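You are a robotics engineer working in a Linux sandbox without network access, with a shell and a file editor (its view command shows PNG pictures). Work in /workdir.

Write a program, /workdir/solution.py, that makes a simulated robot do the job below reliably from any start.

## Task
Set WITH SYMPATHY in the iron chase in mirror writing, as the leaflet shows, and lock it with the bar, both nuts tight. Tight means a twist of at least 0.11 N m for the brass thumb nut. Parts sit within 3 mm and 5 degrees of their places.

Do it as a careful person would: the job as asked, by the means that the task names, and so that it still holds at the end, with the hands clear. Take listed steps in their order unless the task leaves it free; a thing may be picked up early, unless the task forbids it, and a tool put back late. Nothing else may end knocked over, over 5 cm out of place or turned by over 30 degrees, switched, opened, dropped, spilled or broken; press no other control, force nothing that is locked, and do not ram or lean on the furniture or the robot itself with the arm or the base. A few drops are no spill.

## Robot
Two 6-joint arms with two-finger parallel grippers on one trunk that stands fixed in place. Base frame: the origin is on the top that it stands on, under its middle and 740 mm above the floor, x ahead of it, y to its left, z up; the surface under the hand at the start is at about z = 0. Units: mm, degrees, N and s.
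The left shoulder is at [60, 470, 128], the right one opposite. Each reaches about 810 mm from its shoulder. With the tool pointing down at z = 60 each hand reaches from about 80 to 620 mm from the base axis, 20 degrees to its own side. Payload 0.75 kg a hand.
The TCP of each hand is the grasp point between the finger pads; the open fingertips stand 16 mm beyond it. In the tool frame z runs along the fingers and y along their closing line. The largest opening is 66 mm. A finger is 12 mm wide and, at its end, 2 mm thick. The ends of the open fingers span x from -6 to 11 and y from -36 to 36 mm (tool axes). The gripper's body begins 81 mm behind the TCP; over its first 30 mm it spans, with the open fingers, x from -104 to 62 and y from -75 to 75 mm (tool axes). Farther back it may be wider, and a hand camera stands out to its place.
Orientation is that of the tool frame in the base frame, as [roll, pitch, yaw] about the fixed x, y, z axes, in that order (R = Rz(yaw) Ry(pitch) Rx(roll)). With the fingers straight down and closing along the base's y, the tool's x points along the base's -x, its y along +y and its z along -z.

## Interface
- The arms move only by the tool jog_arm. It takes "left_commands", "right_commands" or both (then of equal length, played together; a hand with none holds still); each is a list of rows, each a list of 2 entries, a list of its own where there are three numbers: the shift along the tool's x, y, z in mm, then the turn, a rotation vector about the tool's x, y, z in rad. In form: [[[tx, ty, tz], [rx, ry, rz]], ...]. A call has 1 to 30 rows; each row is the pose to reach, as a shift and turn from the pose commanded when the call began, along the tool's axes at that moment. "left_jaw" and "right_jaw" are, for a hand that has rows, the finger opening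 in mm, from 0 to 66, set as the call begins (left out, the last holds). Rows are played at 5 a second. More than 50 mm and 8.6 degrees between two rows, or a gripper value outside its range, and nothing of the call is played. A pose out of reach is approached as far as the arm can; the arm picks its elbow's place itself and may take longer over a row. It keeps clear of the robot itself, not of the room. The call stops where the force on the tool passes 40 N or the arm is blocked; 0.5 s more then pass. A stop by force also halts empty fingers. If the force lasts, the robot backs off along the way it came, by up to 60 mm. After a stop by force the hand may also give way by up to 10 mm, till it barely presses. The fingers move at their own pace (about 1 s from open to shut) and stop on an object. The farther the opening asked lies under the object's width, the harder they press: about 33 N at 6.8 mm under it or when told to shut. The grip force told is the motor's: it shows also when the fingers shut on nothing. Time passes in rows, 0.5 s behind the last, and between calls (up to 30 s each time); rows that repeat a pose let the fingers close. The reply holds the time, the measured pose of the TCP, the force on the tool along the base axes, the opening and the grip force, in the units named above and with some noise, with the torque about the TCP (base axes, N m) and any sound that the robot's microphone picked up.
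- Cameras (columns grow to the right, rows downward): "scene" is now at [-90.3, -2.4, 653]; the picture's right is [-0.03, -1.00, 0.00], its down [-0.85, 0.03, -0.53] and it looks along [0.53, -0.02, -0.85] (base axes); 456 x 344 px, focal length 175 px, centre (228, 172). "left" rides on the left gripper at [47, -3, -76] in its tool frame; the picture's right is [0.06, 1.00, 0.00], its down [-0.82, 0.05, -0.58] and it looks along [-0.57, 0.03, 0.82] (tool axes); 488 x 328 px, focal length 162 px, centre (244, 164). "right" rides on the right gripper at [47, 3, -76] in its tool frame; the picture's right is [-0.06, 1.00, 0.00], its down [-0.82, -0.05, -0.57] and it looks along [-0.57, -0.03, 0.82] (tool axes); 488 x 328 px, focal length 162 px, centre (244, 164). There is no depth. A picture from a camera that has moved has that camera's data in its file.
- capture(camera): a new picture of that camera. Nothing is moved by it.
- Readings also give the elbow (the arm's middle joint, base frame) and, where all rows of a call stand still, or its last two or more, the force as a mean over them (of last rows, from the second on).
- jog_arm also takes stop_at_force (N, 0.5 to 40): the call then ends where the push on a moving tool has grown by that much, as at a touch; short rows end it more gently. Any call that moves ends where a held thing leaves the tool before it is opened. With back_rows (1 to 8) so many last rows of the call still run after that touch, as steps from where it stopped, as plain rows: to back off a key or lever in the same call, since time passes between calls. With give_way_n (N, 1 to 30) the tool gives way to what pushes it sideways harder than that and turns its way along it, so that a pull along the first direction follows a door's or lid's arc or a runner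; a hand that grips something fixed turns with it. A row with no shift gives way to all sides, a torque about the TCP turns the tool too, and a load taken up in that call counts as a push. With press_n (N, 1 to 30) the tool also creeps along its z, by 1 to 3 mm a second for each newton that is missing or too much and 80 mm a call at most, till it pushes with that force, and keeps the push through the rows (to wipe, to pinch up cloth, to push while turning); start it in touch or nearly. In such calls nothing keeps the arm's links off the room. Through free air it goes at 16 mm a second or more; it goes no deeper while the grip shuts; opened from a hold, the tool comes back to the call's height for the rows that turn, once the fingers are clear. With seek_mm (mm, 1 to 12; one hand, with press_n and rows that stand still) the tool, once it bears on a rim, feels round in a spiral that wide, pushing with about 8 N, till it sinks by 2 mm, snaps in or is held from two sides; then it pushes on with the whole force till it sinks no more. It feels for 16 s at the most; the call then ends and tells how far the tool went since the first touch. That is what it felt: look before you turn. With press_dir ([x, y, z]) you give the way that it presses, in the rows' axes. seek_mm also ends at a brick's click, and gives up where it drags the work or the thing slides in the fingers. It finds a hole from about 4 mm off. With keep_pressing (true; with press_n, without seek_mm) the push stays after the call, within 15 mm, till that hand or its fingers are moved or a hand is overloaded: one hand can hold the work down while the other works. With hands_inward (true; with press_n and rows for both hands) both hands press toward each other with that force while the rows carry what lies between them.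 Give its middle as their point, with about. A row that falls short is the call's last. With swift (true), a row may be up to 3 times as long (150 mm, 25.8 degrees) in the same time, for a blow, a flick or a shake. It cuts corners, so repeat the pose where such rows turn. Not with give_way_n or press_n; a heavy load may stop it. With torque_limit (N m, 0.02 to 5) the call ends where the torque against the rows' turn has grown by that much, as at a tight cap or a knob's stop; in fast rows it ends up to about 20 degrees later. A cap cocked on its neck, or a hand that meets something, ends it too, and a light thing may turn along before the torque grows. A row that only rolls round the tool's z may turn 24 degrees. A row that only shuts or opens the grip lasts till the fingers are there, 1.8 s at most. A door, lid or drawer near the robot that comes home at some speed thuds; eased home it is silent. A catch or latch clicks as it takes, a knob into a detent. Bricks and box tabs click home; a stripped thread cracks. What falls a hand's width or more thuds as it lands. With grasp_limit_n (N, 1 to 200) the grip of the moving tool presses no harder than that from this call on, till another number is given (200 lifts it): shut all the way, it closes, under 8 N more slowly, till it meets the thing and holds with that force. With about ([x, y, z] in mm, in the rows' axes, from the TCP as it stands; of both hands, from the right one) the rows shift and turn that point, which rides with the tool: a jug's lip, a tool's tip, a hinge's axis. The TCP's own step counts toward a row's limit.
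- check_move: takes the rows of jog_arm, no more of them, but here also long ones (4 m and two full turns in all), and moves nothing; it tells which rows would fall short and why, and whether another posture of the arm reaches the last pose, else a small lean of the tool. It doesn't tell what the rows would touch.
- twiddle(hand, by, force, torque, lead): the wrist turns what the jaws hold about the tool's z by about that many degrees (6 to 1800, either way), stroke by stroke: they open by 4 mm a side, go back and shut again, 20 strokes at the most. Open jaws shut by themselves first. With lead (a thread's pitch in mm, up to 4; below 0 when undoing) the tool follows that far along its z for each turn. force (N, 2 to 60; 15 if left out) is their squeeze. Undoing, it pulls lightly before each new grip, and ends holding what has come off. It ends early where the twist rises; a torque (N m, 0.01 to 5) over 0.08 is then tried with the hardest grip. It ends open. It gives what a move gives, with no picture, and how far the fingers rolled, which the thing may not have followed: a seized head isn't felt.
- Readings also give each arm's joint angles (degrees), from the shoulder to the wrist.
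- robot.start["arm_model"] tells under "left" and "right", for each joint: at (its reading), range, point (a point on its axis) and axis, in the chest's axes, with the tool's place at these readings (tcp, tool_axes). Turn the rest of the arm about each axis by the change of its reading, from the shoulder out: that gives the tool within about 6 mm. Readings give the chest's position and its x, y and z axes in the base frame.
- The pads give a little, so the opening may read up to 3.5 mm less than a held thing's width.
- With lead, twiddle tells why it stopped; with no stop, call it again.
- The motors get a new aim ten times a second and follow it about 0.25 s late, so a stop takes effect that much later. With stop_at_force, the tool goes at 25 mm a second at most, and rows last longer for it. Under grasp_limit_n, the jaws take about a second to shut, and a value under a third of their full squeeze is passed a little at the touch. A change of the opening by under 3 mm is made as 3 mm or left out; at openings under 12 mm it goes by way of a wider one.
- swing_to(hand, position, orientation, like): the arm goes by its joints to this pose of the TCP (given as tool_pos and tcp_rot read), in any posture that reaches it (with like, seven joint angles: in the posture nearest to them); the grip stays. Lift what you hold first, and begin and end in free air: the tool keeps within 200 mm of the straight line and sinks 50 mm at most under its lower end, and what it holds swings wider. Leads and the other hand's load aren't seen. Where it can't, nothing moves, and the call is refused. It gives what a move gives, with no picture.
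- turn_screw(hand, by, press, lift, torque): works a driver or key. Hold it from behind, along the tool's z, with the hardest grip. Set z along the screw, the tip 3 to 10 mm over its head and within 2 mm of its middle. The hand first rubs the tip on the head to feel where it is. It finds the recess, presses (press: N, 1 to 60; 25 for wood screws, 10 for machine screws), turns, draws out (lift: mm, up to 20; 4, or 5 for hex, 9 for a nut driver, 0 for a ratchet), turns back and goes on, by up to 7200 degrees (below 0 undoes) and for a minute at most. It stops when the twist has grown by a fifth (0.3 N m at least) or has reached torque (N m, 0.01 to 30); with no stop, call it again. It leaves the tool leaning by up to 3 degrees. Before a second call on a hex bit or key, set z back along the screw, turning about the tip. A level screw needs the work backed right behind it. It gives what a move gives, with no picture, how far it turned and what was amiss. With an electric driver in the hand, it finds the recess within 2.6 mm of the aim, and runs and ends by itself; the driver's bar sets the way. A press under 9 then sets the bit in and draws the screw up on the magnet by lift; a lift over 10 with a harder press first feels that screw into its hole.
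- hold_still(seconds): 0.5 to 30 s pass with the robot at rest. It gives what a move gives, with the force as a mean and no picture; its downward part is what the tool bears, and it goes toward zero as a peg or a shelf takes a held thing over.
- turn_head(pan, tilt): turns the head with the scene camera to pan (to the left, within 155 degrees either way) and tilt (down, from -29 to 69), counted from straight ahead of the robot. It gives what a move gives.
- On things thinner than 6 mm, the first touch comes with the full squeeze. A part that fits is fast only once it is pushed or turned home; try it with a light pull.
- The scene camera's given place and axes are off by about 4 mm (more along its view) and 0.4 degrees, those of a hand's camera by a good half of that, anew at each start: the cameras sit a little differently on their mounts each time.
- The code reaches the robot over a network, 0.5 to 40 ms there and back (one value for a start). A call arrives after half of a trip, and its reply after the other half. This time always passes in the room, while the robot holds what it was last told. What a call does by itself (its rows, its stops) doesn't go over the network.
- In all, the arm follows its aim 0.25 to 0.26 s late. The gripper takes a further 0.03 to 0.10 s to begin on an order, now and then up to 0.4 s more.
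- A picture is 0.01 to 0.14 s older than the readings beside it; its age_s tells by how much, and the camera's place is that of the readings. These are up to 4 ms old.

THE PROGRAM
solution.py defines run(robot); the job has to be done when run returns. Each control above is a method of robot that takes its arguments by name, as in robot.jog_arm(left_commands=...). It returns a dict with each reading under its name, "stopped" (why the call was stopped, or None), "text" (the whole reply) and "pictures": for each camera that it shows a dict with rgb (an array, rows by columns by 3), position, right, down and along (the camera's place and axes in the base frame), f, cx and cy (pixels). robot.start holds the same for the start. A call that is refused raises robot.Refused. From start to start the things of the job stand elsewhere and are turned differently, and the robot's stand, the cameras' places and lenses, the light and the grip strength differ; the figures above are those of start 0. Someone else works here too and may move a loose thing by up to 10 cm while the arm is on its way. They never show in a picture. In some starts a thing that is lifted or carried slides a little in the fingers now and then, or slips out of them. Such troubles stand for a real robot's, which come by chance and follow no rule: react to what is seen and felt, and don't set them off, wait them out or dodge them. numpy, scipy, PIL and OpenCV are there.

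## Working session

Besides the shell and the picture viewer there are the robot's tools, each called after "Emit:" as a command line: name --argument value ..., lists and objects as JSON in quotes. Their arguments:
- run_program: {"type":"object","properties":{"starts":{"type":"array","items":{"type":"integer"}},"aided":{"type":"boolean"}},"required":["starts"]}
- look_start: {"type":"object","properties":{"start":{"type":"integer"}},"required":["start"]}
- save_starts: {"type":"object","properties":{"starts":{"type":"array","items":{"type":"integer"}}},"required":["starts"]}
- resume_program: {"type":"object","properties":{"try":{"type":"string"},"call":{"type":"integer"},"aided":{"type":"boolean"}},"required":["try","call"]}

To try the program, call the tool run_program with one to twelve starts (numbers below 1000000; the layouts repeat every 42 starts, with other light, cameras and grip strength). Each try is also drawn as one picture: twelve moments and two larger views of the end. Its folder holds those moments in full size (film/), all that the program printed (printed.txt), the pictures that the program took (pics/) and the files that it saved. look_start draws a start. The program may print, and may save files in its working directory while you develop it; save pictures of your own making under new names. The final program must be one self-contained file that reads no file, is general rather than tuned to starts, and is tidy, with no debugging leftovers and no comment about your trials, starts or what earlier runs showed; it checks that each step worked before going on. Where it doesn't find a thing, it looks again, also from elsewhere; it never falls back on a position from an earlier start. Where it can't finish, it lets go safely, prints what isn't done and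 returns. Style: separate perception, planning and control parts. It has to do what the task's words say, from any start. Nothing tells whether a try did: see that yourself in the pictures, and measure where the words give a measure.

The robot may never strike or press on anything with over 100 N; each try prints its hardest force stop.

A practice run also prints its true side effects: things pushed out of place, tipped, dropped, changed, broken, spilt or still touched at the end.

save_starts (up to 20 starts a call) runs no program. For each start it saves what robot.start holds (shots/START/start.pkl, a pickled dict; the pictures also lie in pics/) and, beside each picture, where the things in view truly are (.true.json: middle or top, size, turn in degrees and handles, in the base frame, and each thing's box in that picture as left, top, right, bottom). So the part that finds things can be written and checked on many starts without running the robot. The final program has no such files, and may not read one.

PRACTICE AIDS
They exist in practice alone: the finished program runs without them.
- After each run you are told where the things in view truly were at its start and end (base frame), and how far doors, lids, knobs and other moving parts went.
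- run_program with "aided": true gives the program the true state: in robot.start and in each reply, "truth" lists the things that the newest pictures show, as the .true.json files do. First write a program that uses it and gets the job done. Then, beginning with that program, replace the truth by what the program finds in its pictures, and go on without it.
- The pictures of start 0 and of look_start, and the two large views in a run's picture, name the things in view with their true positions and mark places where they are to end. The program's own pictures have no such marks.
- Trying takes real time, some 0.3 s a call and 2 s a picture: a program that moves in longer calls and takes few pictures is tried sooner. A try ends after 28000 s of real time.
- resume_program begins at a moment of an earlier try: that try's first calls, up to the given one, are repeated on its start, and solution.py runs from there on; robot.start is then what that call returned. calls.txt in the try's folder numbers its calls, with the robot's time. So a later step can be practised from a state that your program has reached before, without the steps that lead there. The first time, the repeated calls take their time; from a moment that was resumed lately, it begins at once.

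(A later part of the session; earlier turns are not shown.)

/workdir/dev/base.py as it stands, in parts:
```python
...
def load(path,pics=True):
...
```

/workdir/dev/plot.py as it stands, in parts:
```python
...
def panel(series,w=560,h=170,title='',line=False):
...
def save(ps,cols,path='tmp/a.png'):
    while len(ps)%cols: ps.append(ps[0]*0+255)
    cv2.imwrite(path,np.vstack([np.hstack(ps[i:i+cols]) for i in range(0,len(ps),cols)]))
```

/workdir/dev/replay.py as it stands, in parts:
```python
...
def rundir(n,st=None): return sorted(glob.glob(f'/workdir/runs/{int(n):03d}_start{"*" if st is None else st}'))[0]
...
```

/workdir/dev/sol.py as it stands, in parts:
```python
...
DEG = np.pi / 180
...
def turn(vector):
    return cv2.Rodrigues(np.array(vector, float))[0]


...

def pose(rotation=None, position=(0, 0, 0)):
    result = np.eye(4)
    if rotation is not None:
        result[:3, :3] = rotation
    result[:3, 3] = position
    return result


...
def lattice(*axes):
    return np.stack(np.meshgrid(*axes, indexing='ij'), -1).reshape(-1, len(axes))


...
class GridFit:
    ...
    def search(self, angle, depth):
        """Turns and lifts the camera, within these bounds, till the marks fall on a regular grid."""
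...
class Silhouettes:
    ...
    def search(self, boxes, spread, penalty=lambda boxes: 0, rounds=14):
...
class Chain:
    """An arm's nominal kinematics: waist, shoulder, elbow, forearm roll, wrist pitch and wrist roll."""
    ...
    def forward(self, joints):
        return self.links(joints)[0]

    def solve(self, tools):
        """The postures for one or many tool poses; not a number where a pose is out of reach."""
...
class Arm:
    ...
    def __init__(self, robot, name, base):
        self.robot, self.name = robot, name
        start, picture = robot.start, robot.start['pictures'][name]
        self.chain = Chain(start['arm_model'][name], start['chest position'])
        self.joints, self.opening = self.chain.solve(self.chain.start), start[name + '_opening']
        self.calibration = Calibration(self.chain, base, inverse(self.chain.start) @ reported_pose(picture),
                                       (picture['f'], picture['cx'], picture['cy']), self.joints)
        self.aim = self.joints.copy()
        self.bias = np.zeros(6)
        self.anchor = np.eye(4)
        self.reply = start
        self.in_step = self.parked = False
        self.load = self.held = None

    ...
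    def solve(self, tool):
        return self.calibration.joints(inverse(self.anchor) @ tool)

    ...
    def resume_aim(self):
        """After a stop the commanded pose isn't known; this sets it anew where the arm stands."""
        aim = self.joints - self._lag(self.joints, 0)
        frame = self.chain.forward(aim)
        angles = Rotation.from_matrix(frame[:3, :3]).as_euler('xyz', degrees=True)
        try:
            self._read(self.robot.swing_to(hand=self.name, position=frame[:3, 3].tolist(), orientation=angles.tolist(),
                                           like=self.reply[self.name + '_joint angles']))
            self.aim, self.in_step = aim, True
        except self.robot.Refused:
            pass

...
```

```bash
cd /workdir; sed -n 371,720p src/80*
```

```text
            y = self._bring(arm, target, -2.5, -2, 15.5)[1]
            if self._bring(arm, target, -2.5, y + ease, 5.5, limit=NEVER)[2] < 10.2:
                self._bring(arm, target, -2.5, y + 0.6, 1.5, limit=3.5)
                return self._bring(arm, target, 1.2, y + 0.6, 1.5)
            self._bring(arm, target, -2.5, y + 1, 27, limit=NEVER)
            self._aim(arm)
        raise Trouble(f'the {arm.load.shape.name} does not fit in its row')

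    def set_strip(self, arm, index, target):
        """Dips one end of a strip in, touches the wall with it, and lays the strip a finger's room from the type."""
        back = min(SLOTS[index].spare - 1.3, 15)
        entry = -back + 2.5 * (back < 15)
        self.scout.travel(arm, self._tool(arm, target, entry, 6, 45))
        self._aim(arm)
        arm.reach(self._tool(arm, target, entry, 6, 32, DIP), 12)
        for side in (1, -1):
            for x, z in ((entry, 18.5), (-back, 17), (-back, 12)):
                self._bring(arm, target, x, side * 6, z, side * DIP)
            reached = NEVER
            for y in (-0.3, -2.6, -4.9, -7):
                before, reached = reached, side * self._bring(arm, target, -back, side * y, 12, side * DIP, limit=NEVER)[1]
                if before - reached < 1.2:
                    break
            if self._bring(arm, target, -back, side * (reached + 0.4), 3, limit=NEVER)[2] < 8:
                return self.let_go(arm)
        raise Trouble('the strip does not go down')

    def push_strip(self, part, index):
        """Pushes a strip that lies in the chase up to the type, which packs the row."""
        choice = self.planner.push(SLOTS[index])
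        if choice is None:
            raise Trouble('the strip is out of reach')
        arm, tool = choice[0], inverse(self.bench.chase.frame) @ choice[1]
        self.scout.travel(arm, backed_off(self.bench.chase.frame @ shift(-15) @ tool), PUSH_OPENING)
        earlier = part.views[-1:]
        self.check_rest(arm, part, part.frame)
        if self.offset(part, index)[0] < -3.5:
            self.bench.prop_up(part, earlier + part.views)
        if part not in self.bench.parts or not self.is_placed(part, index):
            raise Trouble('the strip does not lie flat in the chase')
        chase, behind = self.bench.chase.frame, self.offset(part, index)[0] - 7
        arm.reach(chase @ shift(behind, 0, 16) @ tool)
        for ahead in (behind, 5.5, -5):
            arm.creep(chase @ shift(ahead) @ tool)
            rep(arm, '    push', chase @ tool)  #dev
        self.scout.back_off(arm)
        self.check_rest(arm, part, chase @ SLOTS[index].frame)
        if part in self.bench.parts and self.is_packed(part, index):
            self.mark_set(part, index)

    def _peck(self, arm, target, aside, above, holes):
        """Lowers the load onto the studs' tops, harder if it seems to give. True if they have gone into its holes."""
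        feet = np.array([(0, y, -arm.load.shape.half[2]) for y in holes])
        for push in (5, 8):
            arm.creep(self._tool(arm, target, *aside, above - push), 2)
            rep(arm, '    peck', self._tool(arm, target, *aside, above))  #dev
            self._aim(arm)
            depth = STUD_TOP - apply(inverse(self.bench.chase.frame) @ arm.load.frame, feet)[:, 2].max()
            say('    holes', (apply(inverse(self.bench.chase.frame) @ arm.load.frame, feet) - (STUD_X, 0, STUD_TOP)).ravel())  #dev
            if not 1.6 < depth < 3:
                break
        return depth > 2.6

    def thread_on(self, arm, target, holes):
        """Brings the load's holes over the studs and lowers it a little, again and again till they are in."""
        above = STUD_TOP - target[2, 3] + arm.load.shape.half[2]
        self.scout.travel(arm, self._tool(arm, target, 0, 0, above + 22))
        self._aim(arm)
        for attempt in range(14):
            aside = rz(2.4 * attempt)[:2, 0] * 0.6 * max(attempt - 1, 0) ** 0.5
            arm.reach(self._tool(arm, target, *aside, above + 4), 6)
            self._aim(arm)
            arm.settle(self._tool(arm, target, *aside, above + 3), 0.45, 1.5)
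            rep(arm, '    over', self._tool(arm, target, *aside, above + 3))  #dev
            if self._peck(arm, target, aside, above, holes):
                return
        raise Trouble(f'the {arm.load.shape.name} would not go on')

    def set_bar(self, arm, index, target):
        """Threads the bar on the studs, dips one end in, touches the wall with it and lowers the other."""
        self.thread_on(arm, target, (-STUD_Y, STUD_Y))
        for side in (1, -1, 1, -1):
            for x, y, z in ((0, 2, 18), (0, 2, 12.5), (-0.5, -3.3, 12.5)):
                self._bring(arm, target, x, side * y, z, side * DIP, limit=NEVER)
            if self._bring(arm, target, -0.5, side * -2.2, 6, limit=NEVER)[2] < 10:
                return self.let_go(arm)
        raise Trouble('the bar does not go down')

    def set_nut(self, arm, index, target):
        self.thread_on(arm, target, (0,))
        nut, arm.load = arm.load, None
        nut.set, self.started[index] = True, [nut, 0.0]
        self.turn_nut(arm, index)

    def resume_nut(self, nut, index):
        """Takes hold again of a nut that was left on its stud."""
        nut.set, self.started[index] = True, self.started.get(index, [nut, 0.0])
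        choice = self.planner.easiest([self._hold_nut(index, yaw) for yaw in np.arange(0, 360, 30) * DEG])
        if choice is None:
            raise Trouble('the nut is out of reach')
        arm, tool = choice[0], inverse(nut.frame) @ choice[1]
        self.scout.travel(arm, backed_off(nut.frame @ tool), NUT_OPENING + 5)
        height = self._nut_height(arm, index)
        self.started[index][1] = max(self.started[index][1], (THREAD - height + 1.5) * 2 * np.pi)
        self.enclose(arm, nut.frame @ tool)
        self._grip_nut(arm)
        self.turn_nut(arm, index)

    def _nut_height(self, arm, index):
        """How far a started nut is seen to be above the bar. One that isn't on its stud is looked for."""
        view, nut = arm.look(), self.started[index][0]
        self.scout.check_chase(view)
        seen = fit_edges(Part(NUT, nut.frame), [view], self.bench.around(nut), (5, 3, 2, 1.5), (0.3, 0.3, 4, 1e-4, 1e-4, 1e-4))
        say('    nut', seen.match, self.offset(seen, index) * DD)  #dev
        if seen.match < 0.45:
            del self.started[index]
            self.scout.lose(nut, nut.centre)
            raise Trouble('the nut is not on its stud')
        return self.offset(seen, index)[2]

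    def _grip_nut(self, arm):
        arm.set_jaw(0)
        if arm.opening < 23:
            arm.set_jaw(NUT_OPENING)
            raise Trouble('the grip on the nut failed')

    def _hold_nut(self, index, yaw):
        """The tool's pose on a started nut, which has sunk by the thread's pitch of 1 mm for each turn."""
        nut, turned = self.started[index]
        nut.frame = self.bench.chase.frame @ shift(z=max(THREAD - turned / (2 * np.pi), 0)) @ SLOTS[index].frame
        return nut.frame @ pose(rz(yaw)) @ NUT_HOLD

    def _swivel(self, arm, index, angle, **options):
        """Takes the hand clockwise round a nut's axis. Returns the last pose aimed at."""
        start = heading(inverse(self._hold_nut(index, 0) @ inverse(NUT_HOLD)) @ arm.tool() @ inverse(NUT_HOLD))
        tools = [self._hold_nut(index, start - part) for part in np.linspace(0, angle, 2 + int(abs(angle) / (15 * DEG)))[1:]]
        arm.follow([arm.solve(tool) for tool in tools], 70, free=False, **options)
        return tools[-1]

    def _stroke(self, arm, index, end):
        """Turns a gripped nut till the wrist's roll is at an end, by small steps near the bar. True if it is tight."""
        twists = [0.0]
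        while arm.joints[5] < end - 3 * DEG:
            start, free_run = arm.joints[5], THREAD * 2 * np.pi - self.started[index][1]
            angle = min(end - start, max(free_run, (4 if twists[-1] > 0.05 else 10) * DEG))
            goal = self._swivel(arm, index, angle, **({'torque_limit': 0.15} if angle > 20 * DEG else {}))
            self.started[index][1] += arm.joints[5] - start
            twists.append(arm.twist())
            rep(arm, f'      turn {self.started[index][1] / DEG:.0f} tw {twists[-1]:.2f} {arm.reply[arm.name + "_torque"][2]}', goal)  #dev
            if twists[-1] > 0.24 or max(twists[:-3], default=0) > max(0.13, max(twists[-3:]) - 0.01):
                return True
        return False

    def turn_nut(self, arm, index):
        """Screws down the nut between the fingers, stroke by stroke."""
        low, high = arm.roll_range()
        say('    range', low / DEG, high / DEG, arm.joints / DEG)  #dev
        try:
            while not self._stroke(arm, index, high):
                if self.started[index][1] > 10 * 2 * np.pi:
                    raise Trouble('the nut does not get tight')
                arm.set_jaw(NUT_OPENING)
                goal = self._swivel(arm, index, low - arm.joints[5])
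                rep(arm, '    back', goal)  #dev
                arm.settle(goal, 1.2, 1.5, 3)
                self._grip_nut(arm)
                rep(arm, '    shut', goal)  #dev
        finally:
            arm.set_jaw(NUT_OPENING)
        self.scout.back_off(arm)
        if self._nut_height(arm, index) < 4:
            self.mark_set(self.started[index][0], index)

    def strangers(self, index):
        """The loose parts that lie in or on the chase, save one that is in the place to be filled next."""
        return [part for part in self.bench.loose if within(part, self.bench.chase)
                and not (part.shape is SLOTS[index].shape and self.is_placed(part, index))]

    def fill(self, index):
        """Does the next step toward having a slot filled. What doesn't belong in the chase is taken out first."""
        slot, strangers = SLOTS[index], self.strangers(index)
        if index in self.started:
            return self.resume_nut(self.started[index][0], index)
        loose = [part for part in self.bench.loose if part.shape is slot.shape]
        for part in loose:
            if self.is_placed(part, index):
                return {STRIP: self.push_strip, NUT: self.resume_nut}.get(slot.shape, self.mark_set)(part, index)
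        others = [part for part in strangers if part not in loose or self.in_doubt]
        clearing = next(filter(None, map(self.planner.relay, others)), None)
        parts = [part for part in loose if part in strangers] or [part for part in loose if part.sure] or loose
        if clearing or set(others) - set(loose):
            self.carry(clearing, index, others[0])
        elif parts:
            goals = [self.bench.chase.frame @ slot.frame @ turned for turned in symmetries(slot.shape)]
            self.carry(self.planner.next_move(parts, goals), index, parts[0])
        else:
            self.look_for(slot.shape, index)

    def carry(self, move, index, wanted=None):
        """Makes a move. Without one, the part that is wanted may not lie as it is thought to."""
        if move is None:
            if wanted:
                self.scout.study(wanted)
            raise Trouble('no way was found to grip a part')
        part, arm, entry = move.part, move.pick.arm, move.part.frame @ move.pick.grasp.entry
        say(f'move {index} {desc(part)} {arm.name} cost {move.cost:.1f} open {move.pick.opening} tilt {lean(entry @ pose(ry(np.pi))) / DEG:.0f} roll {move.pick.grasp.roll / DEG:.0f}', 'direct' if move.rest is None else move.target[:3, 3])  #dev
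        target = inverse(self.bench.chase.frame) @ move.target
        try:
            self.take(move)
            if move.rest is not None:
                return self.lay_down(arm, move.target, move.rest)
            if part.shape is NUT:
                return self.set_nut(arm, index, target)
            {STRIP: self.set_strip, BAR: self.set_bar}.get(part.shape, self.set_block)(arm, index, target)
            place = self.bench.chase.frame @ target
            self.check_rest(arm, part, shift(*(part.centre - place[:3, 3])[:2]) @ place)
            self.in_doubt |= not self.is_placed(part, index)
        except Trouble as trouble:
            say('trouble', trouble)  #dev
            self.planner.failures.append((arm, entry))
            if arm.load:
                self.in_doubt |= move.rest is None
                self.put_back(arm)
            raise

    def put_back(self, arm):
        """After trouble, lays what a hand still holds on the mat, or looks for what it has lost."""
        part = arm.load
        for _ in range(3):
            with contextlib.suppress(Trouble):
                arm.set_jaw(0)
                if arm.opening < 5:
                    break
                self.scout.back_off(arm)
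                move = self.planner.unload(arm)
                if move:
                    self.lay_down(arm, move.target, move.rest)
            if not arm.load:
                return
        place = arm.tool()[:3, 3]
        self.empty_hand(arm)
        self.scout.lose(part, place)

    def empty_hand(self, arm):
        """Lowers what a hand may hold straight down, lets go of it and backs off."""
        if arm.load and arm.opening > 5:
            bottom = apply(arm.tool() @ arm.held, arm.load.shape.corners)[:, 2].min()
            with contextlib.suppress(Trouble):
                arm.creep(shift(z=self.bench.level(arm.tool()[:3, 3]) - bottom) @ arm.tool())
        if arm.load:
            arm.load = None
            arm.set_jaw(arm.opening + 10)
        self.scout.back_off(arm)

    def look_for(self, shape, index):
        """Looks closer at the parts that may have been misread, turns them up, or else looks everywhere."""
        doubtful = [part for part in self.bench.loose if part.shape.colour == shape.colour == WOOD
                    and (not part.sure or len(self.bench.of(part.shape)) > NEEDED[part.shape])]
        doubtful.sort(key=lambda part: (part.studies, abs(part.shape.half[0] - shape.half[0])))
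        face_down = [part for part in doubtful if not part.sure and part.studies < 6 and part.match > 0.55
                     and lean(part.frame) > 45 * DEG and np.abs(part.shape.half - shape.half).max() < 2.5]
        if doubtful and doubtful[0].studies < 2:
            self.scout.study(doubtful[0])
        elif face_down:
            face_down[0].studies += 1
            self.carry(self.planner.relay(face_down[0]), index)
        else:
            self.scout.survey(*self.scout.WIDE)

    def is_home(self, index, views):
        """Whether the views show a set part in its place. A strip is hidden by what follows it."""
        part = self.filled[index]
        if part.shape is STRIP and self.filled[index + 1]:
            return True
        seen, views = Part(part.shape, part.frame), views_of(views, part.corners, 4)
        self.bench.parts[self.bench.parts.index(part)] = seen
        self.bench.refit(seen, views)
        legible = legibility(seen, views, self.bench.around(seen)) if part.shape.name in BLOCKS else 1
        self.bench.parts[self.bench.parts.index(seen)] = part
        say('    home', index, desc(seen), f'l{legible:.2f}', *self.strays(seen, index))  #dev
        home = seen.match > 0.42 and legible > 0.3 and (self.is_packed if part.shape is STRIP else self.is_placed)(seen, index)
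        part.frame = seen.frame if home else part.frame
        return home

    def faults(self):
        """Looks the chase over, twice if need be. Returns the filled slots whose parts aren't right."""
        views, faults = [], [index for index, part in enumerate(self.filled) if part]
        for _ in range(2):
            views = self.scout.view_chase(views)
            faults = [index for index in faults if not self.is_home(index, views)]
            if not faults:
                break
        return faults

    def mend(self):
        """While no nut is on, takes a part that isn't right, and all that was set after it, for loose again."""
        self.in_doubt, faults = False, self.faults()
        say('mend', faults)  #dev
        if faults and not self.started:
            undone = list(filter(None, self.filled[faults[0]:]))
            self.filled[faults[0]:] = [None] * (len(SLOTS) - faults[0])
            for part in undone:
                part.set = False
            self.scout.study(undone[0])

    def work(self):
        """Fills the slots in their order; the chase is looked over before it is locked and when things go wrong."""
        steps = collections.Counter()
        for k in range(START[0]): self.filled[k] = False  #dev
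        while None in self.filled:
            index = self.filled.index(None)
            self.scout.arms[0].robot.note('state', state=snap(self))  #dev
            if index >= STOP[0]: return  #dev
            steps[index] += 1
            if steps[index] > 24:
                raise Trouble(f'the {SLOTS[index].shape.name} could not be set')
            try:
                self.mend() if self.in_doubt and not self.strangers(index) or steps[index] % 8 == 0 else self.fill(index)
            except Trouble as trouble:
                say('TROUBLE', trouble)  #dev
                for arm in self.scout.arms:
                    with contextlib.suppress(Trouble):
                        self.empty_hand(arm)


def run(robot):
    robot = Logged(robot)  #dev
    scout, undone = None, range(len(SLOTS))
    try:
        scout = Scout(robot)
        scout.take_stock()
        setter = Setter(scout)
        try:
            setter.work()
        finally:
            undone = [index for index, part in enumerate(setter.filled) if not part]
        undone += setter.faults()
    except Trouble as trouble:
        print('Stopped:', trouble)
    for arm in scout.arms if scout else ():
        with contextlib.suppress(Trouble):
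            scout.park(arm)
    print('Not in place: ' + ', '.join(SLOTS[index].shape.name for index in undone) if undone else 'Set and locked.')
```

```bash
cd /workdir; cat > tmp/e6.py <<'E'
import sys,time,collections; sys.path.insert(0,'/workdir/dev')
from state import *
L=load(rundir(35,145),False)
C=[(k,r) for n,k,r in L if n.endswith('check_move')]
print(len(C))
for k,r in C[:3]+C[100:102]+C[4000:4002]:
    print({a:(len(b)) for a,b in k.items()}, r if not isinstance(r,dict) else {a:(b if a=='text' else '..') for a,b in r.items()})
print([n for n,k,r in L][:60])
E
python3 tmp/e6.py; python3 tmp/e5.py | tail -22; cat dev/replay.py | head -60
```

```text
8170
{'left_commands': 6} {'stopped': '..', 'text': 'every row is in reach', 'every row is in reach': '..', 'truth': '..', 'pictures': '..'}
{'left_commands': 11} {'stopped': '..', 'text': 'every row is in reach', 'every row is in reach': '..', 'truth': '..', 'pictures': '..'}
{'left_commands': 11} {'stopped': '..', 'text': 'every row is in reach', 'every row is in reach': '..', 'truth': '..', 'pictures': '..'}
{'left_commands': 20} {'stopped': '..', 'text': "left hand would fall short: row 20 (row 20: the arm would meet the robot's body; short by 63.0 mm and 0.0 degrees; no clear posture reaches the last pose from here)", 'left hand would fall short': '..', 'truth': '..', 'pictures': '..'}
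{'left_commands': 20} {'stopped': '..', 'text': "left hand would fall short: row 20 (row 20: the arm would meet the robot's body; short by 64.0 mm and 0.0 degrees; no clear posture reaches the last pose from here)", 'left hand would fall short': '..', 'truth': '..', 'pictures': '..'}
{'left_commands': 15} {'stopped': '..', 'text': "left hand would fall short: row 15 (row 15: the arm would meet the robot's body; short by 32.0 mm and 0.0 degrees; no clear posture reaches the last pose from here; it does with the tool turned by [-10.0, 10.0, -5.0] degrees about the base axes)", 'left hand would fall short': '..', 'truth': '..', 'pictures': '..'}
{'left_commands': 22} {'stopped': '..', 'text': "left hand would fall short: row 22 (row 22: the arm would meet the robot's body; short by 34.0 mm and 0.0 degrees; no clear posture reaches the last pose from here; it does with the tool turned by [-10.0, 10.0, -5.0] degrees about the base axes)", 'left hand would fall short': '..', 'truth': '..', 'pictures': '..'}
['start', 'swing_to', 'jog_arm', 'swing_to', 'jog_arm', 'capture', 'note:view', 'jog_arm', 'capture', 'note:view', 'check_move', 'jog_arm', 'capture', 'note:view', 'check_move', 'jog_arm', 'capture', 'note:view', 'jog_arm', 'jog_arm', 'capture', 'note:view', 'jog_arm', 'capture', 'note:view', 'jog_arm', 'capture', 'note:view', 'check_move', 'check_move', 'check_move', 'check_move', 'jog_arm', 'capture', 'note:view', 'jog_arm', 'capture', 'note:view', 'jog_arm', 'capture', 'note:view', 'jog_arm', 'capture', 'note:view', 'jog_arm', 'capture', 'note:view', 'jog_arm', 'check_move', 'jog_arm', 'capture', 'note:view', 'check_move', 'jog_arm', 'capture', 'note:view', 'check_move', 'jog_arm', 'capture', 'note:view']
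8170 [("left hand would fall short: row  (row : the arm would meet the robot's body; short by . mm and . degrees; no clear posture reaches the last pose from here; it does with the tool turned by [-., ., -.] degrees about the base axes)", 3648), ("left hand would fall short: row ,  (row : the arm would meet the robot's body; short by . mm and . degrees; no clear posture reaches the last pose from here)", 2220), ("left hand would fall short: row  (row : the arm would meet the robot's body; short by . mm and . degrees; no clear posture reaches the last pose from here; it does with the tool turned by [-., ., .] degrees about the base axes)", 857), ("left hand would fall short: row  (row : the arm would meet the robot's body; short by . mm and . degrees; no clear posture reaches the last pose from here)", 268)]
W(-151.2,263.1,18.8) y-47 t23 m0.78 g0 v0
['H(-71.0,199.2,22.5) y-176 t0 m0.82 g0 v0F', 'W(-151.2,263.1,18.8) y-47 t23 m0.78 g0 v0', 'butterfly(-191.9,375.3,11.5) y53 t0 m0.83 g0 v0F']
shoulder [-278.95  233.75  128.24]
setting_grasps 0
carrying_grasps 7
   left 1.6 tilt 28 [ 40.   1. 138. -19.  64.  12.] 161 [ 44.  -6. 129. -16.  80.  10.] 157
   left 1.9 tilt 36 [ 39.  10. 133. -18.  70.  12.] 158 [ 42.   4. 124. -16.  86.  10.] 154
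   left 2.1 tilt 21 [ 41.  -9. 144. -21.  59.  12.] 164 [ 45. -17. 135. -17.  76.  10.] 162
   left 2.2 tilt 36 [-25.   5. 139.  23.  67.  -4.] 162 [-30.  -2. 130.  19.  83.  -0.] 159
   left 2.2 tilt 28 [-24.  -5. 144.  23.  61.  -0.] 165 [-29. -13. 135.  19.  78.   2.] 162
   left 3.3 tilt 36 [  40.    8.  134.  -18.   71. -168.] 159 [  43.    3.  124.  -15.   87. -170.] 155
   left 4.0 tilt 45 [  39.   17.  129.  -17.   77. -168.] 156 [  41.   12.  119.  -15.   92. -170.] 151
awkward_grasps 119
   left 1.6 tilt 28 [ 40.   1. 138. -19.  64.  12.] 161 [ 44.  -6. 129. -16.  80.  10.] 157
   left 1.9 tilt 36 [ 39.  10. 133. -18.  70.  12.] 158 [ 42.   4. 124. -16.  86.  10.] 154
   left 2.1 tilt 21 [ 41.  -9. 144. -21.  59.  12.] 164 [ 45. -17. 135. -17.  76.  10.] 162
   left 2.2 tilt 36 [-25.   5. 139.  23.  67.  -4.] 162 [-30.  -2. 130.  19.  83.  -0.] 159
   left 2.2 tilt 28 [-24.  -5. 144.  23.  61.  -0.] 165 [-29. -13. 135.  19.  78.   2.] 162
   left 2.3 tilt 28 [ 40.   2. 138. -19.  64.  12.] 160 [ 44.  -5. 129. -16.  80.  10.] 157
   left 2.5 tilt 28 [ 40.   0. 139. -19.  65.  12.] 162 [ 44.  -6. 130. -16.  80.  10.] 158
   left 2.6 tilt 21 [ 41.  -8. 143. -21.  58.  12.] 164 [ 45. -16. 134. -17.  75.  10.] 161
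import sys,glob; sys.path.insert(0,'/workdir/dev')
from data import *
import sol
class End(Exception): pass
class Replay:
    class Refused(Exception): pass
    def __init__(s,d,stop=None):
        s.L=[e for e in load(d) if not e[0].startswith('note')]; s.start=s.L[0][2]; s.i=1; s.stop=stop
    def note(s,*a,**k): pass
    def __getattr__(s,name):
        def f(**k):
            if name=='check_move' and (s.i>=len(s.L) or not s.L[s.i][0].endswith('check_move')): return {'text':'ok'}
            while name!='check_move' and s.i<len(s.L) and s.L[s.i][0].endswith('check_move'): s.i+=1
            if s.i>=len(s.L) or (s.stop and s.i>=s.stop): raise End()
            n,_,r=s.L[s.i]; s.i+=1
            if n=='refused:'+name: raise s.Refused(r)
            if n!=name: raise End(f'diverged at {s.i}: {n} vs {name}')
            return r
        return f
def rundir(n,st=None): return sorted(glob.glob(f'/workdir/runs/{int(n):03d}_start{"*" if st is None else st}'))[0]
def views(d):
    L=load(d); V=[]; i=0
    for n,k,r in L:
        if not n.startswith('note'): i+=1
        if isinstance(r,dict) and 'clock' in r: clock=r['clock']
        if n=='capture': last=r['pictures'].get(k['camera'])
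        if n=='note:view':
            v=View(last['rgb'],k['frame'],k['lens']); v.__dict__.update({a:b for a,b in k.items() if a not in('frame','lens')}); v.call=i-1; v.clock=clock; V.append(v)
    cast={h:np.median([c for c in (v.colour_cast() for v in V if v.hand==h) if c is not None] or [np.ones(3)],0) for h in ('left','right')}
    for v in V: v.classify(cast[v.hand],v.mount,v.opening)
    return V
def pic(v,parts=(),s=2,labels=False,solids=[]):
    im=cv2.resize(PAL[v.labels] if labels else np.uint8(255*(v.rgb/255.)**.75),None,fx=s,fy=s,interpolation=cv2.INTER_CUBIC)
    for p in parts:
        for q in np.int32((v.project(apply(p.frame,visible_edges(v,p.shape.edges,p.frame,solids+(p.solids() if len(p.shape.boxes)>1 else []))[:,:3]))*s-.5)*8): cv2.circle(im,tuple(map(int,q)),8,(255,0,0),-1,cv2.LINE_AA,3)
    return im[::-1,::-1]
if __name__=='__main__':
    # replay.py run start t0 t1 [out] : pictures between two clock times
    V=[v for v in views(rundir(sys.argv[1],sys.argv[2])) if float(sys.argv[3])<=v.clock<=float(sys.argv[4])]
    print([(v.clock,v.kind,v.call) for v in V]); s=float(sys.argv[5]) if len(sys.argv)>5 else 1
    montage([pic(v,s=s) for v in V[:6]],2 if s>1 or len(V)<5 else 3,'/workdir/tmp/o.png')
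```

```bash
cd /workdir; grep -n "def hand_points" -A32 src/20*; cat > tmp/e7.py <<'E'
import sys,time,collections,re,importlib.util,pickle; sys.path.insert(0,'/workdir/dev')
from state import *
d=rundir(35,145)
L=load(d,False)
start=L[0][2]
ch={h:sol.Chain(start['arm_model'][h],start['chest position']) for h in('left','right')}
# track commanded pose
cmd={}
out=[]
for n,k,r in L:
    if n=='swing_to':
        cmd[k['hand']]=pose(Rotation.from_euler('xyz',k['orientation'],degrees=True).as_matrix(),k['position'])
    elif n in('jog_arm','check_move'):
        h='left' if 'left_commands' in k else 'right'
        T=[cmd[h]@pose(turn(np.array(b)),a) for a,b in k[h+'_commands']]
        if n=='jog_arm': cmd[h]=T[-1]
        else:
            m=re.search(r'row ([0-9, ]+)\(',r['text'])
            bad=[int(x)-1 for x in m.group(1).replace(',',' ').split()] if m else []
            J=ch[h].solve(np.array(T))
            for i,j in enumerate(J):
                if bad and i>bad[0]: break
                if j[2]>110*DEG: out.append((h=='left',i in bad,*j))
A=np.unique(np.round(np.array(out,float),3),axis=0); print(A.shape,A[:,1].sum())
np.save('tmp/cm145.npy',A)
B=A[A[:,1]==1]; G=A[A[:,1]==0]
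print((B[:,2:]/DEG).round(0)[::max(1,len(B)//25)])
s=lambda X:(X[:,4]+.35*X[:,6])/DEG
print(np.sort(s(B))[[0,1,2,5,-1]],np.sort(s(G))[-10:])
print((G[np.argsort(-s(G))[:200:10],2:]/DEG).round(0))
E
python3 tmp/e7.py
```

```text
196:def hand_points(opening):
197-    """The fingers at an opening, and the rail, camera, bracket and wrist behind them, in tool axes."""
198-    half = opening / 2
199-    finger = [box_points((-1.25 - 0.36 * back, half + 0.1 * back, TIP[2] - back),
200-                         (8.85 + 0.3 * back, half + 2 + 0.45 * back, TIP[2] - back + 1e-3), 4 + back / 4, back / 25)
201-              for back in (0, 3, 6, 10, 15, 20, 26, 33, 41, 50, 62)]
202-    finger = np.vstack(finger + [box_points((-28, half + 8, -81), (29, half + 40, -47), 20, 4)])
203-    body = [((-25, -77, -110), (25, 77, -81)), ((25, -25, -100), (65, 25, -76)),
204-            ((-110, -30, -150), (-55, 30, -102)), ((-40, -50, -220), (40, 50, -110))]
205-    return np.vstack([finger, finger * (1, -1, 1, 1)] + [box_points(low, high, 22, 6) for low, high in body])
206-
207-
208-def load_points(shape, held):
209-    points = box_points(-shape.half, shape.half, 12, 0)
210-    return np.c_[apply(held, points[:, :3]), points[:, 3]]
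211-
212-
213-def clearance(tool, points, solids):
214-    """The least room between points that ride on the tool and the table or one of the solids."""
215-    places = apply(tool, points[:, :3])
216-    least, low, high = (places[:, 2] - points[:, 3]).min(), places.min(0) - 20, places.max(0) + 20
217-    for frame, half in solids:
218-        extent = np.abs(frame[:3, :3]) @ half
219-        if (frame[:3, 3] + extent > low).all() and (frame[:3, 3] - extent < high).all():
220-            beyond = np.abs((places - frame[:3, 3]) @ frame[:3, :3]) - half
221-            least = min(least, (np.linalg.norm(np.maximum(beyond, 0), axis=1) - points[:, 3]).min())
222-    return least
223-
224-
225-MAT_SOLID = (shift(z=MAT_TOP / 2), np.r_[MAT_HALF + 1, MAT_TOP / 2])
226-LEAFLET_SOLID = (shift(160, -40) @ pose(ry(14 * DEG)) @ shift(60, 0, 130), np.array([60, 240, 150]))
227-Slot = collections.namedtuple('Slot', 'shape frame spare')
228-
(11986, 8) 458.0
[[ -74.    5.  126.  -11.   94.  169.]
 [ -72.    1.  130.  -10.   94.  171.]
 [ -67.    6.  125.   15.   93. -162.]
 [ -65.    1.  129.   16.   92. -160.]
 [ -63.    3.  125.   -3.   96.   48.]
 [ -61.    5.  127.   19.   89. -158.]
 [ -60.  -10.  133.   13.   85. -154.]
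 [ -59.    4.  127.   20.   91. -156.]
 [ -58.   -2.  139.   39.   74. -139.]
 [ -56.   -6.  131.   15.   82. -151.]
 [ -50.   -1.  126.  -10.   88.  145.]
 [ -32.   -6.  132.   18.   81.   -7.]
 [ -30.   -3.  132.   19.   82.   -0.]
 [ -16.   -6.  132.   13.   79.   11.]
 [  -5.   -5.  132.   13.   81.   -3.]
 [  19.  -13.  135.   12.   69.   33.]
 [  40.   10.  134.  -18.   70.   12.]
 [  40.   10.  134.  -18.   70.   14.]
 [  41.    1.  140.  -20.   65.   14.]
 [  48.    4.  125.  -18.   87.  123.]
 [  50.    2.  128.  -22.   88.  142.]
 [  52.   -1.  128.  -15.   81.  138.]
 [  55.    3.  128.  -24.   87.  154.]
 [  56.   -3.  128.  -17.   81.  126.]
 [  57.    3.  133.  -24.   85.  158.]
 [  58.    3.  133.  -24.   85.  158.]]
[153.92 154.52 154.54 154.86 165.59] [164.55 164.57 164.59 164.61 164.65 164.67 164.67 164.67 164.67 164.69]
[[ -58.   -2.  139.   39.   74. -140.]
 [ -58.   -2.  139.   39.   74. -140.]
 [ -55.   -3.  138.   37.   76. -130.]
 [ -52.   -4.  137.   35.   77. -121.]
 [ -51.   -6.  138.   35.   75. -124.]
 [ -55.   -3.  138.   36.   75. -132.]
 [ -52.   -4.  137.   35.   77. -121.]
 [ -52.   -5.  137.   36.   76. -122.]
 [ -54.   -4.  136.   35.   78. -115.]
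 [ -51.   -5.  137.   34.   75. -124.]
 [ -61.   -4.  136.   32.   81.  -98.]
 [ -42.   -6.  136.   30.   80.  -94.]
 [ -58.   -5.  136.   38.   79. -136.]
 [ -56.  -10.  138.   32.   73. -118.]
 [ -59.   -5.  136.   38.   79. -136.]
 [ -47.   -7.  137.   32.   76. -117.]
 [ -51.   -4.  136.   34.   78. -126.]
 [ -54.   -4.  136.   35.   78. -115.]
 [ -42.   -6.  135.   29.   80. -113.]
 [ -47.   -6.  137.   32.   76. -116.]]
```

```bash
cd /workdir; cat > tmp/e8.py <<'E'
import sys,time,collections,re,importlib.util,pickle; sys.path.insert(0,'/workdir/dev')
from state import *
import glob
def data(d):
    L=load(d,False); start=L[0][2]
    ch={h:sol.Chain(start['arm_model'][h],start['chest position']) for h in('left','right')}
    cmd={}; out=[]
    for n,k,r in L:
        if n=='swing_to':
            cmd[k['hand']]=pose(Rotation.from_euler('xyz',k['orientation'],degrees=True).as_matrix(),k['position'])
        elif n in('jog_arm','check_move'):
            h='left' if 'left_commands' in k else 'right'
            if h not in cmd: continue
            T=[cmd[h]@pose(turn(np.array(b)),a) for a,b in k[h+'_commands']]
            if n=='jog_arm':
                cmd[h]=T[-1]
                if r['stopped'] or 'out of reach' in r['text']: del cmd[h]
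            else:
                m=re.search(r'row ([0-9, ]+)\(row \d+: (.{30})',r['text'])
                bad=[int(x)-1 for x in m.group(1).replace(',',' ').split()] if m else []
                J=ch[h].solve(np.array(T))
                for i,j in enumerate(J):
                    if bad and (i>bad[0] or i==bad[0] and "robot's" not in m.group(2)): break
                    if j[2]>105*DEG: out.append((h=='left',i in bad,*j))
    return out,ch
out=[]
for d in sorted(glob.glob('runs/03[015]_*')):
    o,ch=data(d); out+=o
A=np.unique(np.round(np.array(out,float),3),axis=0); print(A.shape,A[:,1].sum())
pickle.dump((A,ch['left'].__dict__),open('tmp/cm.pkl','wb'))
E
time python3 tmp/e8.py
cat > tmp/e9.py <<'E'
import sys,pickle; sys.path.insert(0,'/workdir/dev')
from state import *
import matplotlib
E
python3 -c "import matplotlib" ; cat dev/plot.py
```

```text
(43656, 8) 638.0
import cv2,numpy as np
def panel(series,w=560,h=170,title='',line=False):
    im=np.full((h,w,3),255,'u1'); xs=np.concatenate([np.asarray(s[0],float) for s in series]); ys=np.concatenate([np.asarray(s[1],float) for s in series])
    x0,x1,y0,y1=xs.min(),xs.max()+1e-9,ys.min(),ys.max()+1e-9
    if y0<0<y1: y=int(h-8-(0-y0)/(y1-y0)*(h-24)); cv2.line(im,(0,y),(w,y),(200,200,200))
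    for s,c in zip(series,[(255,0,0),(0,0,255),(0,150,0),(0,0,0),(200,0,200),(0,180,180)]):
        P=np.c_[50+(np.asarray(s[0])-x0)/(x1-x0)*(w-60),h-8-(np.asarray(s[1])-y0)/(y1-y0)*(h-24)].astype(int)
        for p in P: cv2.circle(im,tuple(int(v) for v in p),2,c,-1)
        if line: cv2.polylines(im,[P.astype('i4')],False,c)
    cv2.putText(im,f'{y1:.2f}',(0,22),0,.4,(0,0,0)); cv2.putText(im,f'{y0:.2f}',(0,h-4),0,.4,(0,0,0)); cv2.putText(im,f'{title}  x:{x0:.1f}..{x1:.1f}',(60,11),0,.4,(0,0,0)); cv2.rectangle(im,(0,0),(w-1,h-1),(150,150,150))
    return im
def save(ps,cols,path='tmp/a.png'):
    while len(ps)%cols: ps.append(ps[0]*0+255)
    cv2.imwrite(path,np.vstack([np.hstack(ps[i:i+cols]) for i in range(0,len(ps),cols)]))
real	0m11.307s
user	0m10.041s
sys	0m1.402s
Traceback (most recent call last):
  File "<string>", line 1, in <module>
    import matplotlib
ModuleNotFoundError: No module named 'matplotlib'
```

```bash
cd /workdir; cat > tmp/e9.py <<'E'
import sys,pickle; sys.path.insert(0,'/workdir/dev')
from state import *
from plot import *
A,c=pickle.load(open('tmp/cm.pkl','rb')); ch=sol.Chain.__new__(sol.Chain); ch.__dict__=c
side=np.where(A[:,0]==1,1,-1)
ok=(A[:,2]*side>-75*DEG)&(A[:,2]*side<64*DEG)
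A=A[ok]; bad=A[:,1]==1; J=A[:,2:]/DEG
print(len(A),bad.sum())
s=J[:,2]+.35*J[:,4]
k=s>140
T=np.array([ch.forward(j*DEG) for j in J[k]]); Jk=J[k]; b=bad[k]
sh=ch.shoulder
def rad(p):
    P=T[:,:3,:3]@np.array(p,float)+T[:,:3,3]; return np.hypot(*(P[:,:2]-sh[:2]).T),P[:,2]
ps=[panel([(Jk[~b,5],s[k][~b]),(Jk[b,5],s[k][b])],h=300,title='roll vs s')]
for p in ((0,0,16),(-105,0,-110),(60,0,-85)):
    r,z=rad(p); m=r<230
    ps.append(panel([(r[~b&m],z[~b&m]),(r[b&m],z[b&m])],h=300,title=str(p)))
save(ps,2)
print(J[bad&(s<150)].round(0)[:20])
E
python3 tmp/e9.py
```

```text
43656 638
[]
```

View /workdir/tmp/a.png

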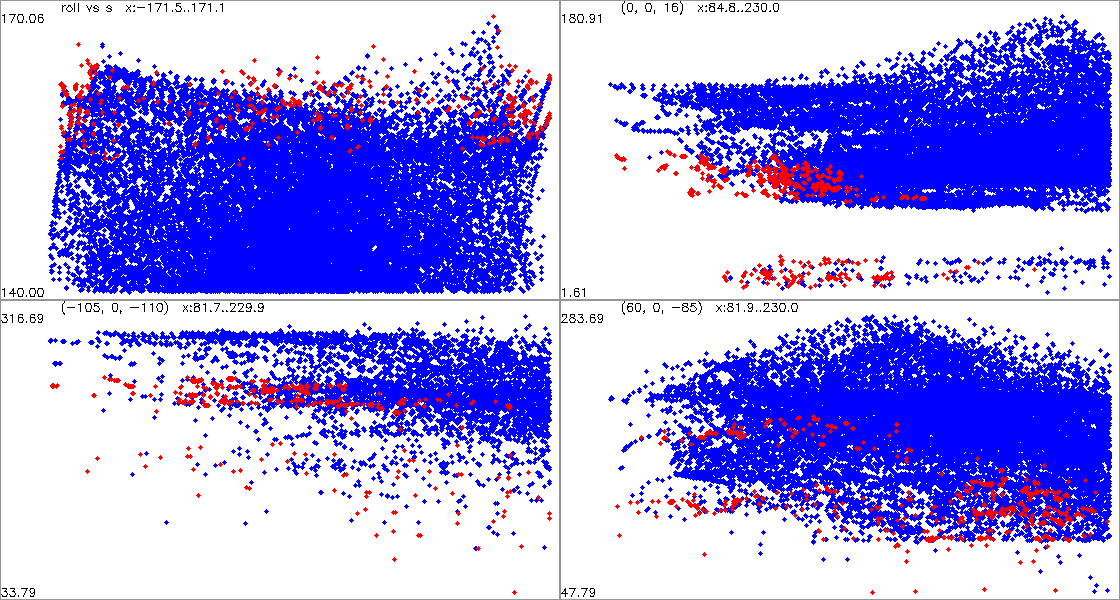

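```bash
cd /workdir; cat > tmp/e9.py <<'E'
import sys,pickle; sys.path.insert(0,'/workdir/dev')
from state import *
A,c=pickle.load(open('tmp/cm.pkl','rb')); ch=sol.Chain.__new__(sol.Chain); ch.__dict__=c
bad=A[:,1]==1; J=A[:,2:]/DEG
s=J[:,2]+.35*J[:,4]
k=s>149
Jk=J[k].copy(); b=bad[k]; Jk[:,0]=0
T=np.array([ch.forward(j*DEG) for j in Jk]); T[:,:3,3]-=ch.shoulder
print(len(T),b.sum())
H=sol.lattice(np.arange(-100,81,20.),np.arange(-80,81,20.),np.arange(-200,21,20.))
P=np.float32(np.einsum('nij,hj->hni',T[:,:3,:3],H)+T[:,:3,3])
up=np.c_[np.sin(Jk[:,1]*DEG),0*Jk[:,1],np.cos(Jk[:,1]*DEG)]
def seg(P,a,d,L):
    t=np.clip(((P-a)*d).sum(-1),0,L); return np.linalg.norm(P-a-t[...,None]*d,axis=-1)
B={'upper':seg(P,0,up,300),'col':seg(P,0,np.array([0,0,-1.]),128),'sh':np.linalg.norm(P,axis=-1)}
for z in(-40,-80,-120): B[f'z{z}']=np.linalg.norm(P-(0,0,z),axis=-1).astype('f4')
left=b.copy()
for it in range(6):
    best=(0,)
    for n,D in B.items():
        th=np.partition(D[:,~b],3,axis=1)[:,3]; cnt=(D[:,left]<th[:,None]).sum(1); i=cnt.argmax()
        if cnt[i]>best[0]: best=(cnt[i],n,i,th[i])
    print(best,H[best[2]]); left&=~(B[best[1]][best[2]]<best[3]); print(left.sum())
print(Jk[left].round(0)[:20])
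E
time python3 tmp/e9.py
```

```text
15361 638
(np.int64(102), 'z-40', np.int64(486), np.float32(163.47343)) [-20.   0. -80.]
536
(np.int64(83), 'z-120', np.int64(740), np.float32(134.15775)) [ 20.  60. -40.]
453
(np.int64(44), 'z-80', np.int64(539), np.float32(72.926605)) [-20.  80.  20.]
409
(np.int64(35), 'z-80', np.int64(659), np.float32(70.70902)) [ 20. -80.  20.]
374
(np.int64(29), 'z-40', np.int64(983), np.float32(32.372772)) [ 80. -80.  20.]
345
(np.int64(28), 'z-80', np.int64(359), np.float32(94.04384)) [-40. -40.  20.]
317
[[   0.   -5.  136.   33.   81. -143.]
 [   0.    5.  126.   16.   87.   22.]
 [   0.   -3.  131.   15.   84.  -17.]
 [   0.   -9.  143.    9.   54.   26.]
 [   0.   -8.  143.   10.   54.   32.]
 [   0.   -8.  143.    7.   55.   34.]
 [   0.  -14.  146.  -12.   46.   82.]
 [   0.  -13.  146.  -12.   45.   83.]
 [   0.    6.  126.  -10.   94.  153.]
 [   0.    6.  126.  -10.   94.  153.]
 [   0.    6.  126.  -10.   94.  154.]
 [   0.    6.  125.   15.   93. -162.]
 [   0.    9.  127.   15.   88. -163.]
 [   0.    6.  125.   15.   93. -162.]
 [   0.    9.  127.   14.   88. -163.]
 [   0.    6.  125.   15.   93. -162.]
 [   0.    9.  127.   14.   88. -163.]
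 [   0.    6.  125.   13.   92. -153.]
 [   0.   -3.  133.   22.   85.  -34.]
 [   0.    3.  127.   15.   89. -152.]]
real	0m13.856s
user	0m11.706s
sys	0m2.239s
```

```bash
cd /workdir; cat > tmp/e9.py <<'E'
import sys,pickle; sys.path.insert(0,'/workdir/dev')
from state import *
A,c=pickle.load(open('tmp/cm.pkl','rb')); ch=sol.Chain.__new__(sol.Chain); ch.__dict__=c
bad=A[:,1]==1; J=A[:,2:]/DEG
s=J[:,2]+.35*J[:,4]
k=s>150
J=J[k]; b=bad[k]; s=s[k]; lf=A[k,0]
T=np.array([ch.forward(j*DEG) for j in J]); T[:,:3,3]-=ch.shoulder
r=np.hypot(T[:,0,3],T[:,1,3]); z=T[:,2,3]+128
m=np.nonzero((z<55)&(r<175))[0]; m=m[np.argsort(s[m])]
seen=set()
for i in m:
    key=(tuple((J[i]/(10,5,3,10,5,25)).round()),b[i])
    if key in seen: continue
    seen.add(key); print('BAD' if b[i] else 'ok ',int(lf[i]),J[i].round(0),f's{s[i]:.0f} r{r[i]:.0f} z{z[i]:.0f} tilt{np.arccos(-T[i,2,2])/DEG:.0f}')
E
python3 tmp/e9.py | head -90
```

```text
ok  1 [  1.  19. 127.  12.  74.   7.] s153 r150 z18 tilt40
ok  1 [ -66.   13.  127.    6.   74. -162.] s153 r150 z32 tilt35
ok  0 [ 23.  17. 129.  15.  73.  12.] s154 r148 z19 tilt41
ok  1 [-16.  14. 129.  -9.  71. -16.] s154 r144 z21 tilt35
ok  0 [ 65.  17. 129. -11.  75. 165.] s155 r139 z23 tilt41
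ok  0 [ 55.  18. 129.  -9.  75.  -6.] s155 r134 z20 tilt42
ok  1 [-45.   1. 135.  -8.  58. -30.] s155 r174 z28 tilt14
ok  0 [  6.  17. 130.  19.  72.  16.] s155 r152 z18 tilt41
ok  1 [-64.  17. 130.  14.  71.  11.] s155 r142 z16 tilt40
ok  0 [ 67.  16. 129. -14.  75. 168.] s156 r139 z26 tilt42
ok  1 [  6.  17. 129.   9.  75.   4.] s156 r129 z23 tilt42
ok  1 [  3.  14. 130.  14.  75.   6.] s156 r139 z30 tilt41
BAD 1 [-34.  16. 130. -18.  73. -22.] s156 r144 z25 tilt42
ok  0 [ -1.  15. 130.  17.  74.  18.] s156 r142 z28 tilt42
ok  1 [ 58.  -2. 137.  -1.  56.   5.] s156 r166 z27 tilt10
ok  1 [  5.  12. 132.  13.  71.   7.] s156 r139 z23 tilt36
ok  1 [-36.   8. 132. -14.  68. -12.] s156 r147 z27 tilt31
ok  1 [ 21.   3. 134.   8.  63.  18.] s156 r153 z28 tilt21
ok  1 [-41.  13. 131.  15.  73.  -7.] s157 r138 z28 tilt39
ok  0 [ 58.   3. 135. -13.  63. -22.] s157 r154 z28 tilt23
ok  1 [ 54.   8. 134. -20.  65. 140.] s157 r156 z22 tilt31
ok  1 [-39.   0. 134.  12.  64.  33.] s157 r158 z37 tilt21
ok  1 [  1.  10. 133.  -7.  71. -10.] s157 r128 z24 tilt34
ok  0 [ 40.  -3. 138.   4.  56.  11.] s157 r160 z28 tilt11
ok  1 [ 27.  13. 132. -16.  73.  12.] s157 r136 z28 tilt40
BAD 0 [ 69.  13. 133. -14.  71. 166.] s158 r130 z21 tilt39
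ok  1 [ 43.  -2. 136. -10.  61. -37.] s158 r156 z35 tilt17
ok  1 [-34.  -2. 136.  10.  62.  26.] s158 r154 z36 tilt18
ok  0 [ 50.  -8. 141.   3.  48.  21.] s158 r172 z27 tilt3
ok  0 [ 48.  -4. 140.  11.  51.  45.] s158 r166 z21 tilt11
ok  1 [-21.  -6. 137.   6.  59.  22.] s158 r157 z37 tilt12
ok  1 [-48.  -8. 140.   5.  54. -28.] s158 r165 z33 tilt7
ok  1 [ -5.  -8. 142.  -4.  46.  82.] s158 r172 z23 tilt3
ok  1 [ 47.  -3. 139.  -2.  55.   2.] s159 r152 z21 tilt12
BAD 1 [ 45.  -6. 140. -11.  52. -58.] s159 r165 z26 tilt10
BAD 1 [  5.   6. 135.  13.  69.   9.] s159 r136 z30 tilt31
BAD 1 [-32.  -7. 139.   6.  58.  43.] s159 r157 z36 tilt10
BAD 1 [ 34.   3. 136. -16.  66. -25.] s159 r145 z32 tilt28
BAD 1 [ 39.  10. 134. -18.  70.  12.] s159 r136 z27 tilt37
ok  1 [ -69.   -1.  138.   18.   60. -148.] s159 r158 z30 tilt22
ok  1 [ -61.    5.  135.   13.   68. -164.] s159 r136 z29 tilt30
ok  1 [-56.   0. 137.   9.  62.  17.] s159 r143 z27 tilt21
ok  1 [ 28.  -7. 139.  -1.  56.  -3.] s159 r156 z32 tilt9
BAD 1 [ 40.  10. 134. -18.  71.  14.] s159 r136 z27 tilt38
BAD 0 [ 66.   5. 136. -12.  66. -19.] s159 r134 z24 tilt29
BAD 1 [ 34.  -9. 140.  -3.  56. -49.] s159 r158 z36 tilt7
ok  1 [-21. -11. 140.  -5.  53.  35.] s159 r164 z37 tilt5
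BAD 1 [ 43.  -7. 141. -11.  52. 120.] s159 r163 z28 tilt10
BAD 1 [-39.  -0. 138. -12.  62. -16.] s159 r144 z27 tilt21
BAD 0 [  3.   6. 135.  16.  68.  23.] s159 r137 z29 tilt32
BAD 1 [ 26.  -5. 139.   5.  57.  24.] s159 r151 z28 tilt11
ok  1 [-19.  -5. 138.   3.  60.  -2.] s159 r147 z33 tilt13
ok  1 [-50.  -5. 140.   8.  57.  15.] s159 r151 z27 tilt13
BAD 1 [ 33. -10. 142.   1.  48. -76.] s159 r165 z26 tilt1
BAD 0 [ 54.  -5. 140.  -9.  56. -29.] s159 r151 z26 tilt14
ok  1 [ -54.  -10.  143.   -4.   48. -127.] s160 r166 z26 tilt3
BAD 1 [ -54.  -10.  143.   -4.   48. -127.] s160 r166 z26 tilt3
BAD 1 [ 34.  -9. 143.   0.  47. -76.] s160 r164 z22 tilt1
ok  1 [  6.   1. 137.   7.  66.  12.] s160 r133 z31 tilt24
ok  0 [ 56.  -9. 143.  -1.  48. -98.] s160 r163 z24 tilt2
BAD 1 [ -31.   -8.  139.    7.   58. -136.] s160 r153 z38 tilt10
BAD 1 [ 34. -10. 143.   0.  48. -76.] s160 r164 z25 tilt1
BAD 1 [-63.  -6. 141.  12.  54.  41.] s160 r158 z27 tilt12
BAD 1 [ 33.   1. 136. -16.  67. 154.] s160 r142 z36 tilt28
BAD 1 [ 33. -10. 140.  -4.  56. 129.] s160 r155 z37 tilt7
BAD 1 [ 31. -10. 143.   1.  48. 101.] s160 r163 z26 tilt1
ok  1 [  1.  -8. 140.   7.  56.  19.] s160 r153 z32 tilt10
BAD 1 [-23.  -3. 139.  -5.  58. -24.] s160 r142 z24 tilt15
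BAD 1 [ 31.  -9. 143.   0.  47. 101.] s160 r162 z22 tilt1
BAD 1 [-28. -10. 140.   6.  56.  35.] s160 r154 z37 tilt8
ok  0 [ 36.  -6. 141.   3.  55.  18.] s160 r148 z25 tilt10
BAD 1 [-57.  -2. 139.  10.  61.  21.] s160 r139 z26 tilt20
BAD 0 [ 65.   3. 137. -12.  67. 160.] s160 r130 z28 tilt29
ok  1 [-38.  -5. 140.  -1.  56.   4.] s160 r144 z24 tilt12
ok  0 [ 64.  -8. 142. -24.  53. -69.] s160 r173 z35 tilt19
BAD 0 [   3.    4.  136.   16.   69. -157.] s160 r133 z32 tilt32
BAD 1 [ 28.  -5. 139. -12.  61. -33.] s160 r146 z34 tilt17
BAD 1 [-11.   1. 138.  -1.  65.  -5.] s160 r124 z25 tilt23
ok  1 [-11.   1. 138.  -1.  65.  -5.] s160 r124 z25 tilt23
BAD 1 [-40.  -2. 138. -12.  63. 164.] s160 r138 z30 tilt21
BAD 0 [ 52.   1. 139.  -7.  62. -10.] s160 r130 z21 tilt22
BAD 1 [  27.   -7.  140.    5.   57. -155.] s160 r145 z29 tilt11
BAD 1 [ 24. -14. 142.   6.  52. -65.] s160 r162 z38 tilt5
BAD 1 [ -61.   -8.  142.   13.   54. -137.] s160 r154 z28 tilt13
BAD 1 [  0.   1. 138.  -6.  64. -11.] s161 r125 z24 tilt24
BAD 0 [ 39.  -6. 142.  -5.  53. -26.] s161 r146 z20 tilt10
BAD 1 [ 21. -11. 144.  14.  48. -98.] s161 r165 z27 tilt10
ok  1 [-59. -11. 144.   1.  49.  -0.] s161 r158 z26 tilt2
BAD 1 [ 45. -12. 144.   3.  47.  88.] s161 r163 z26 tilt3
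BAD 1 [ 32. -10. 144.  15.  49.  67.] s161 r165 z27 tilt12Exception ignored on flushing sys.stdout:
BrokenPipeError: [Errno 32] Broken pipe
```

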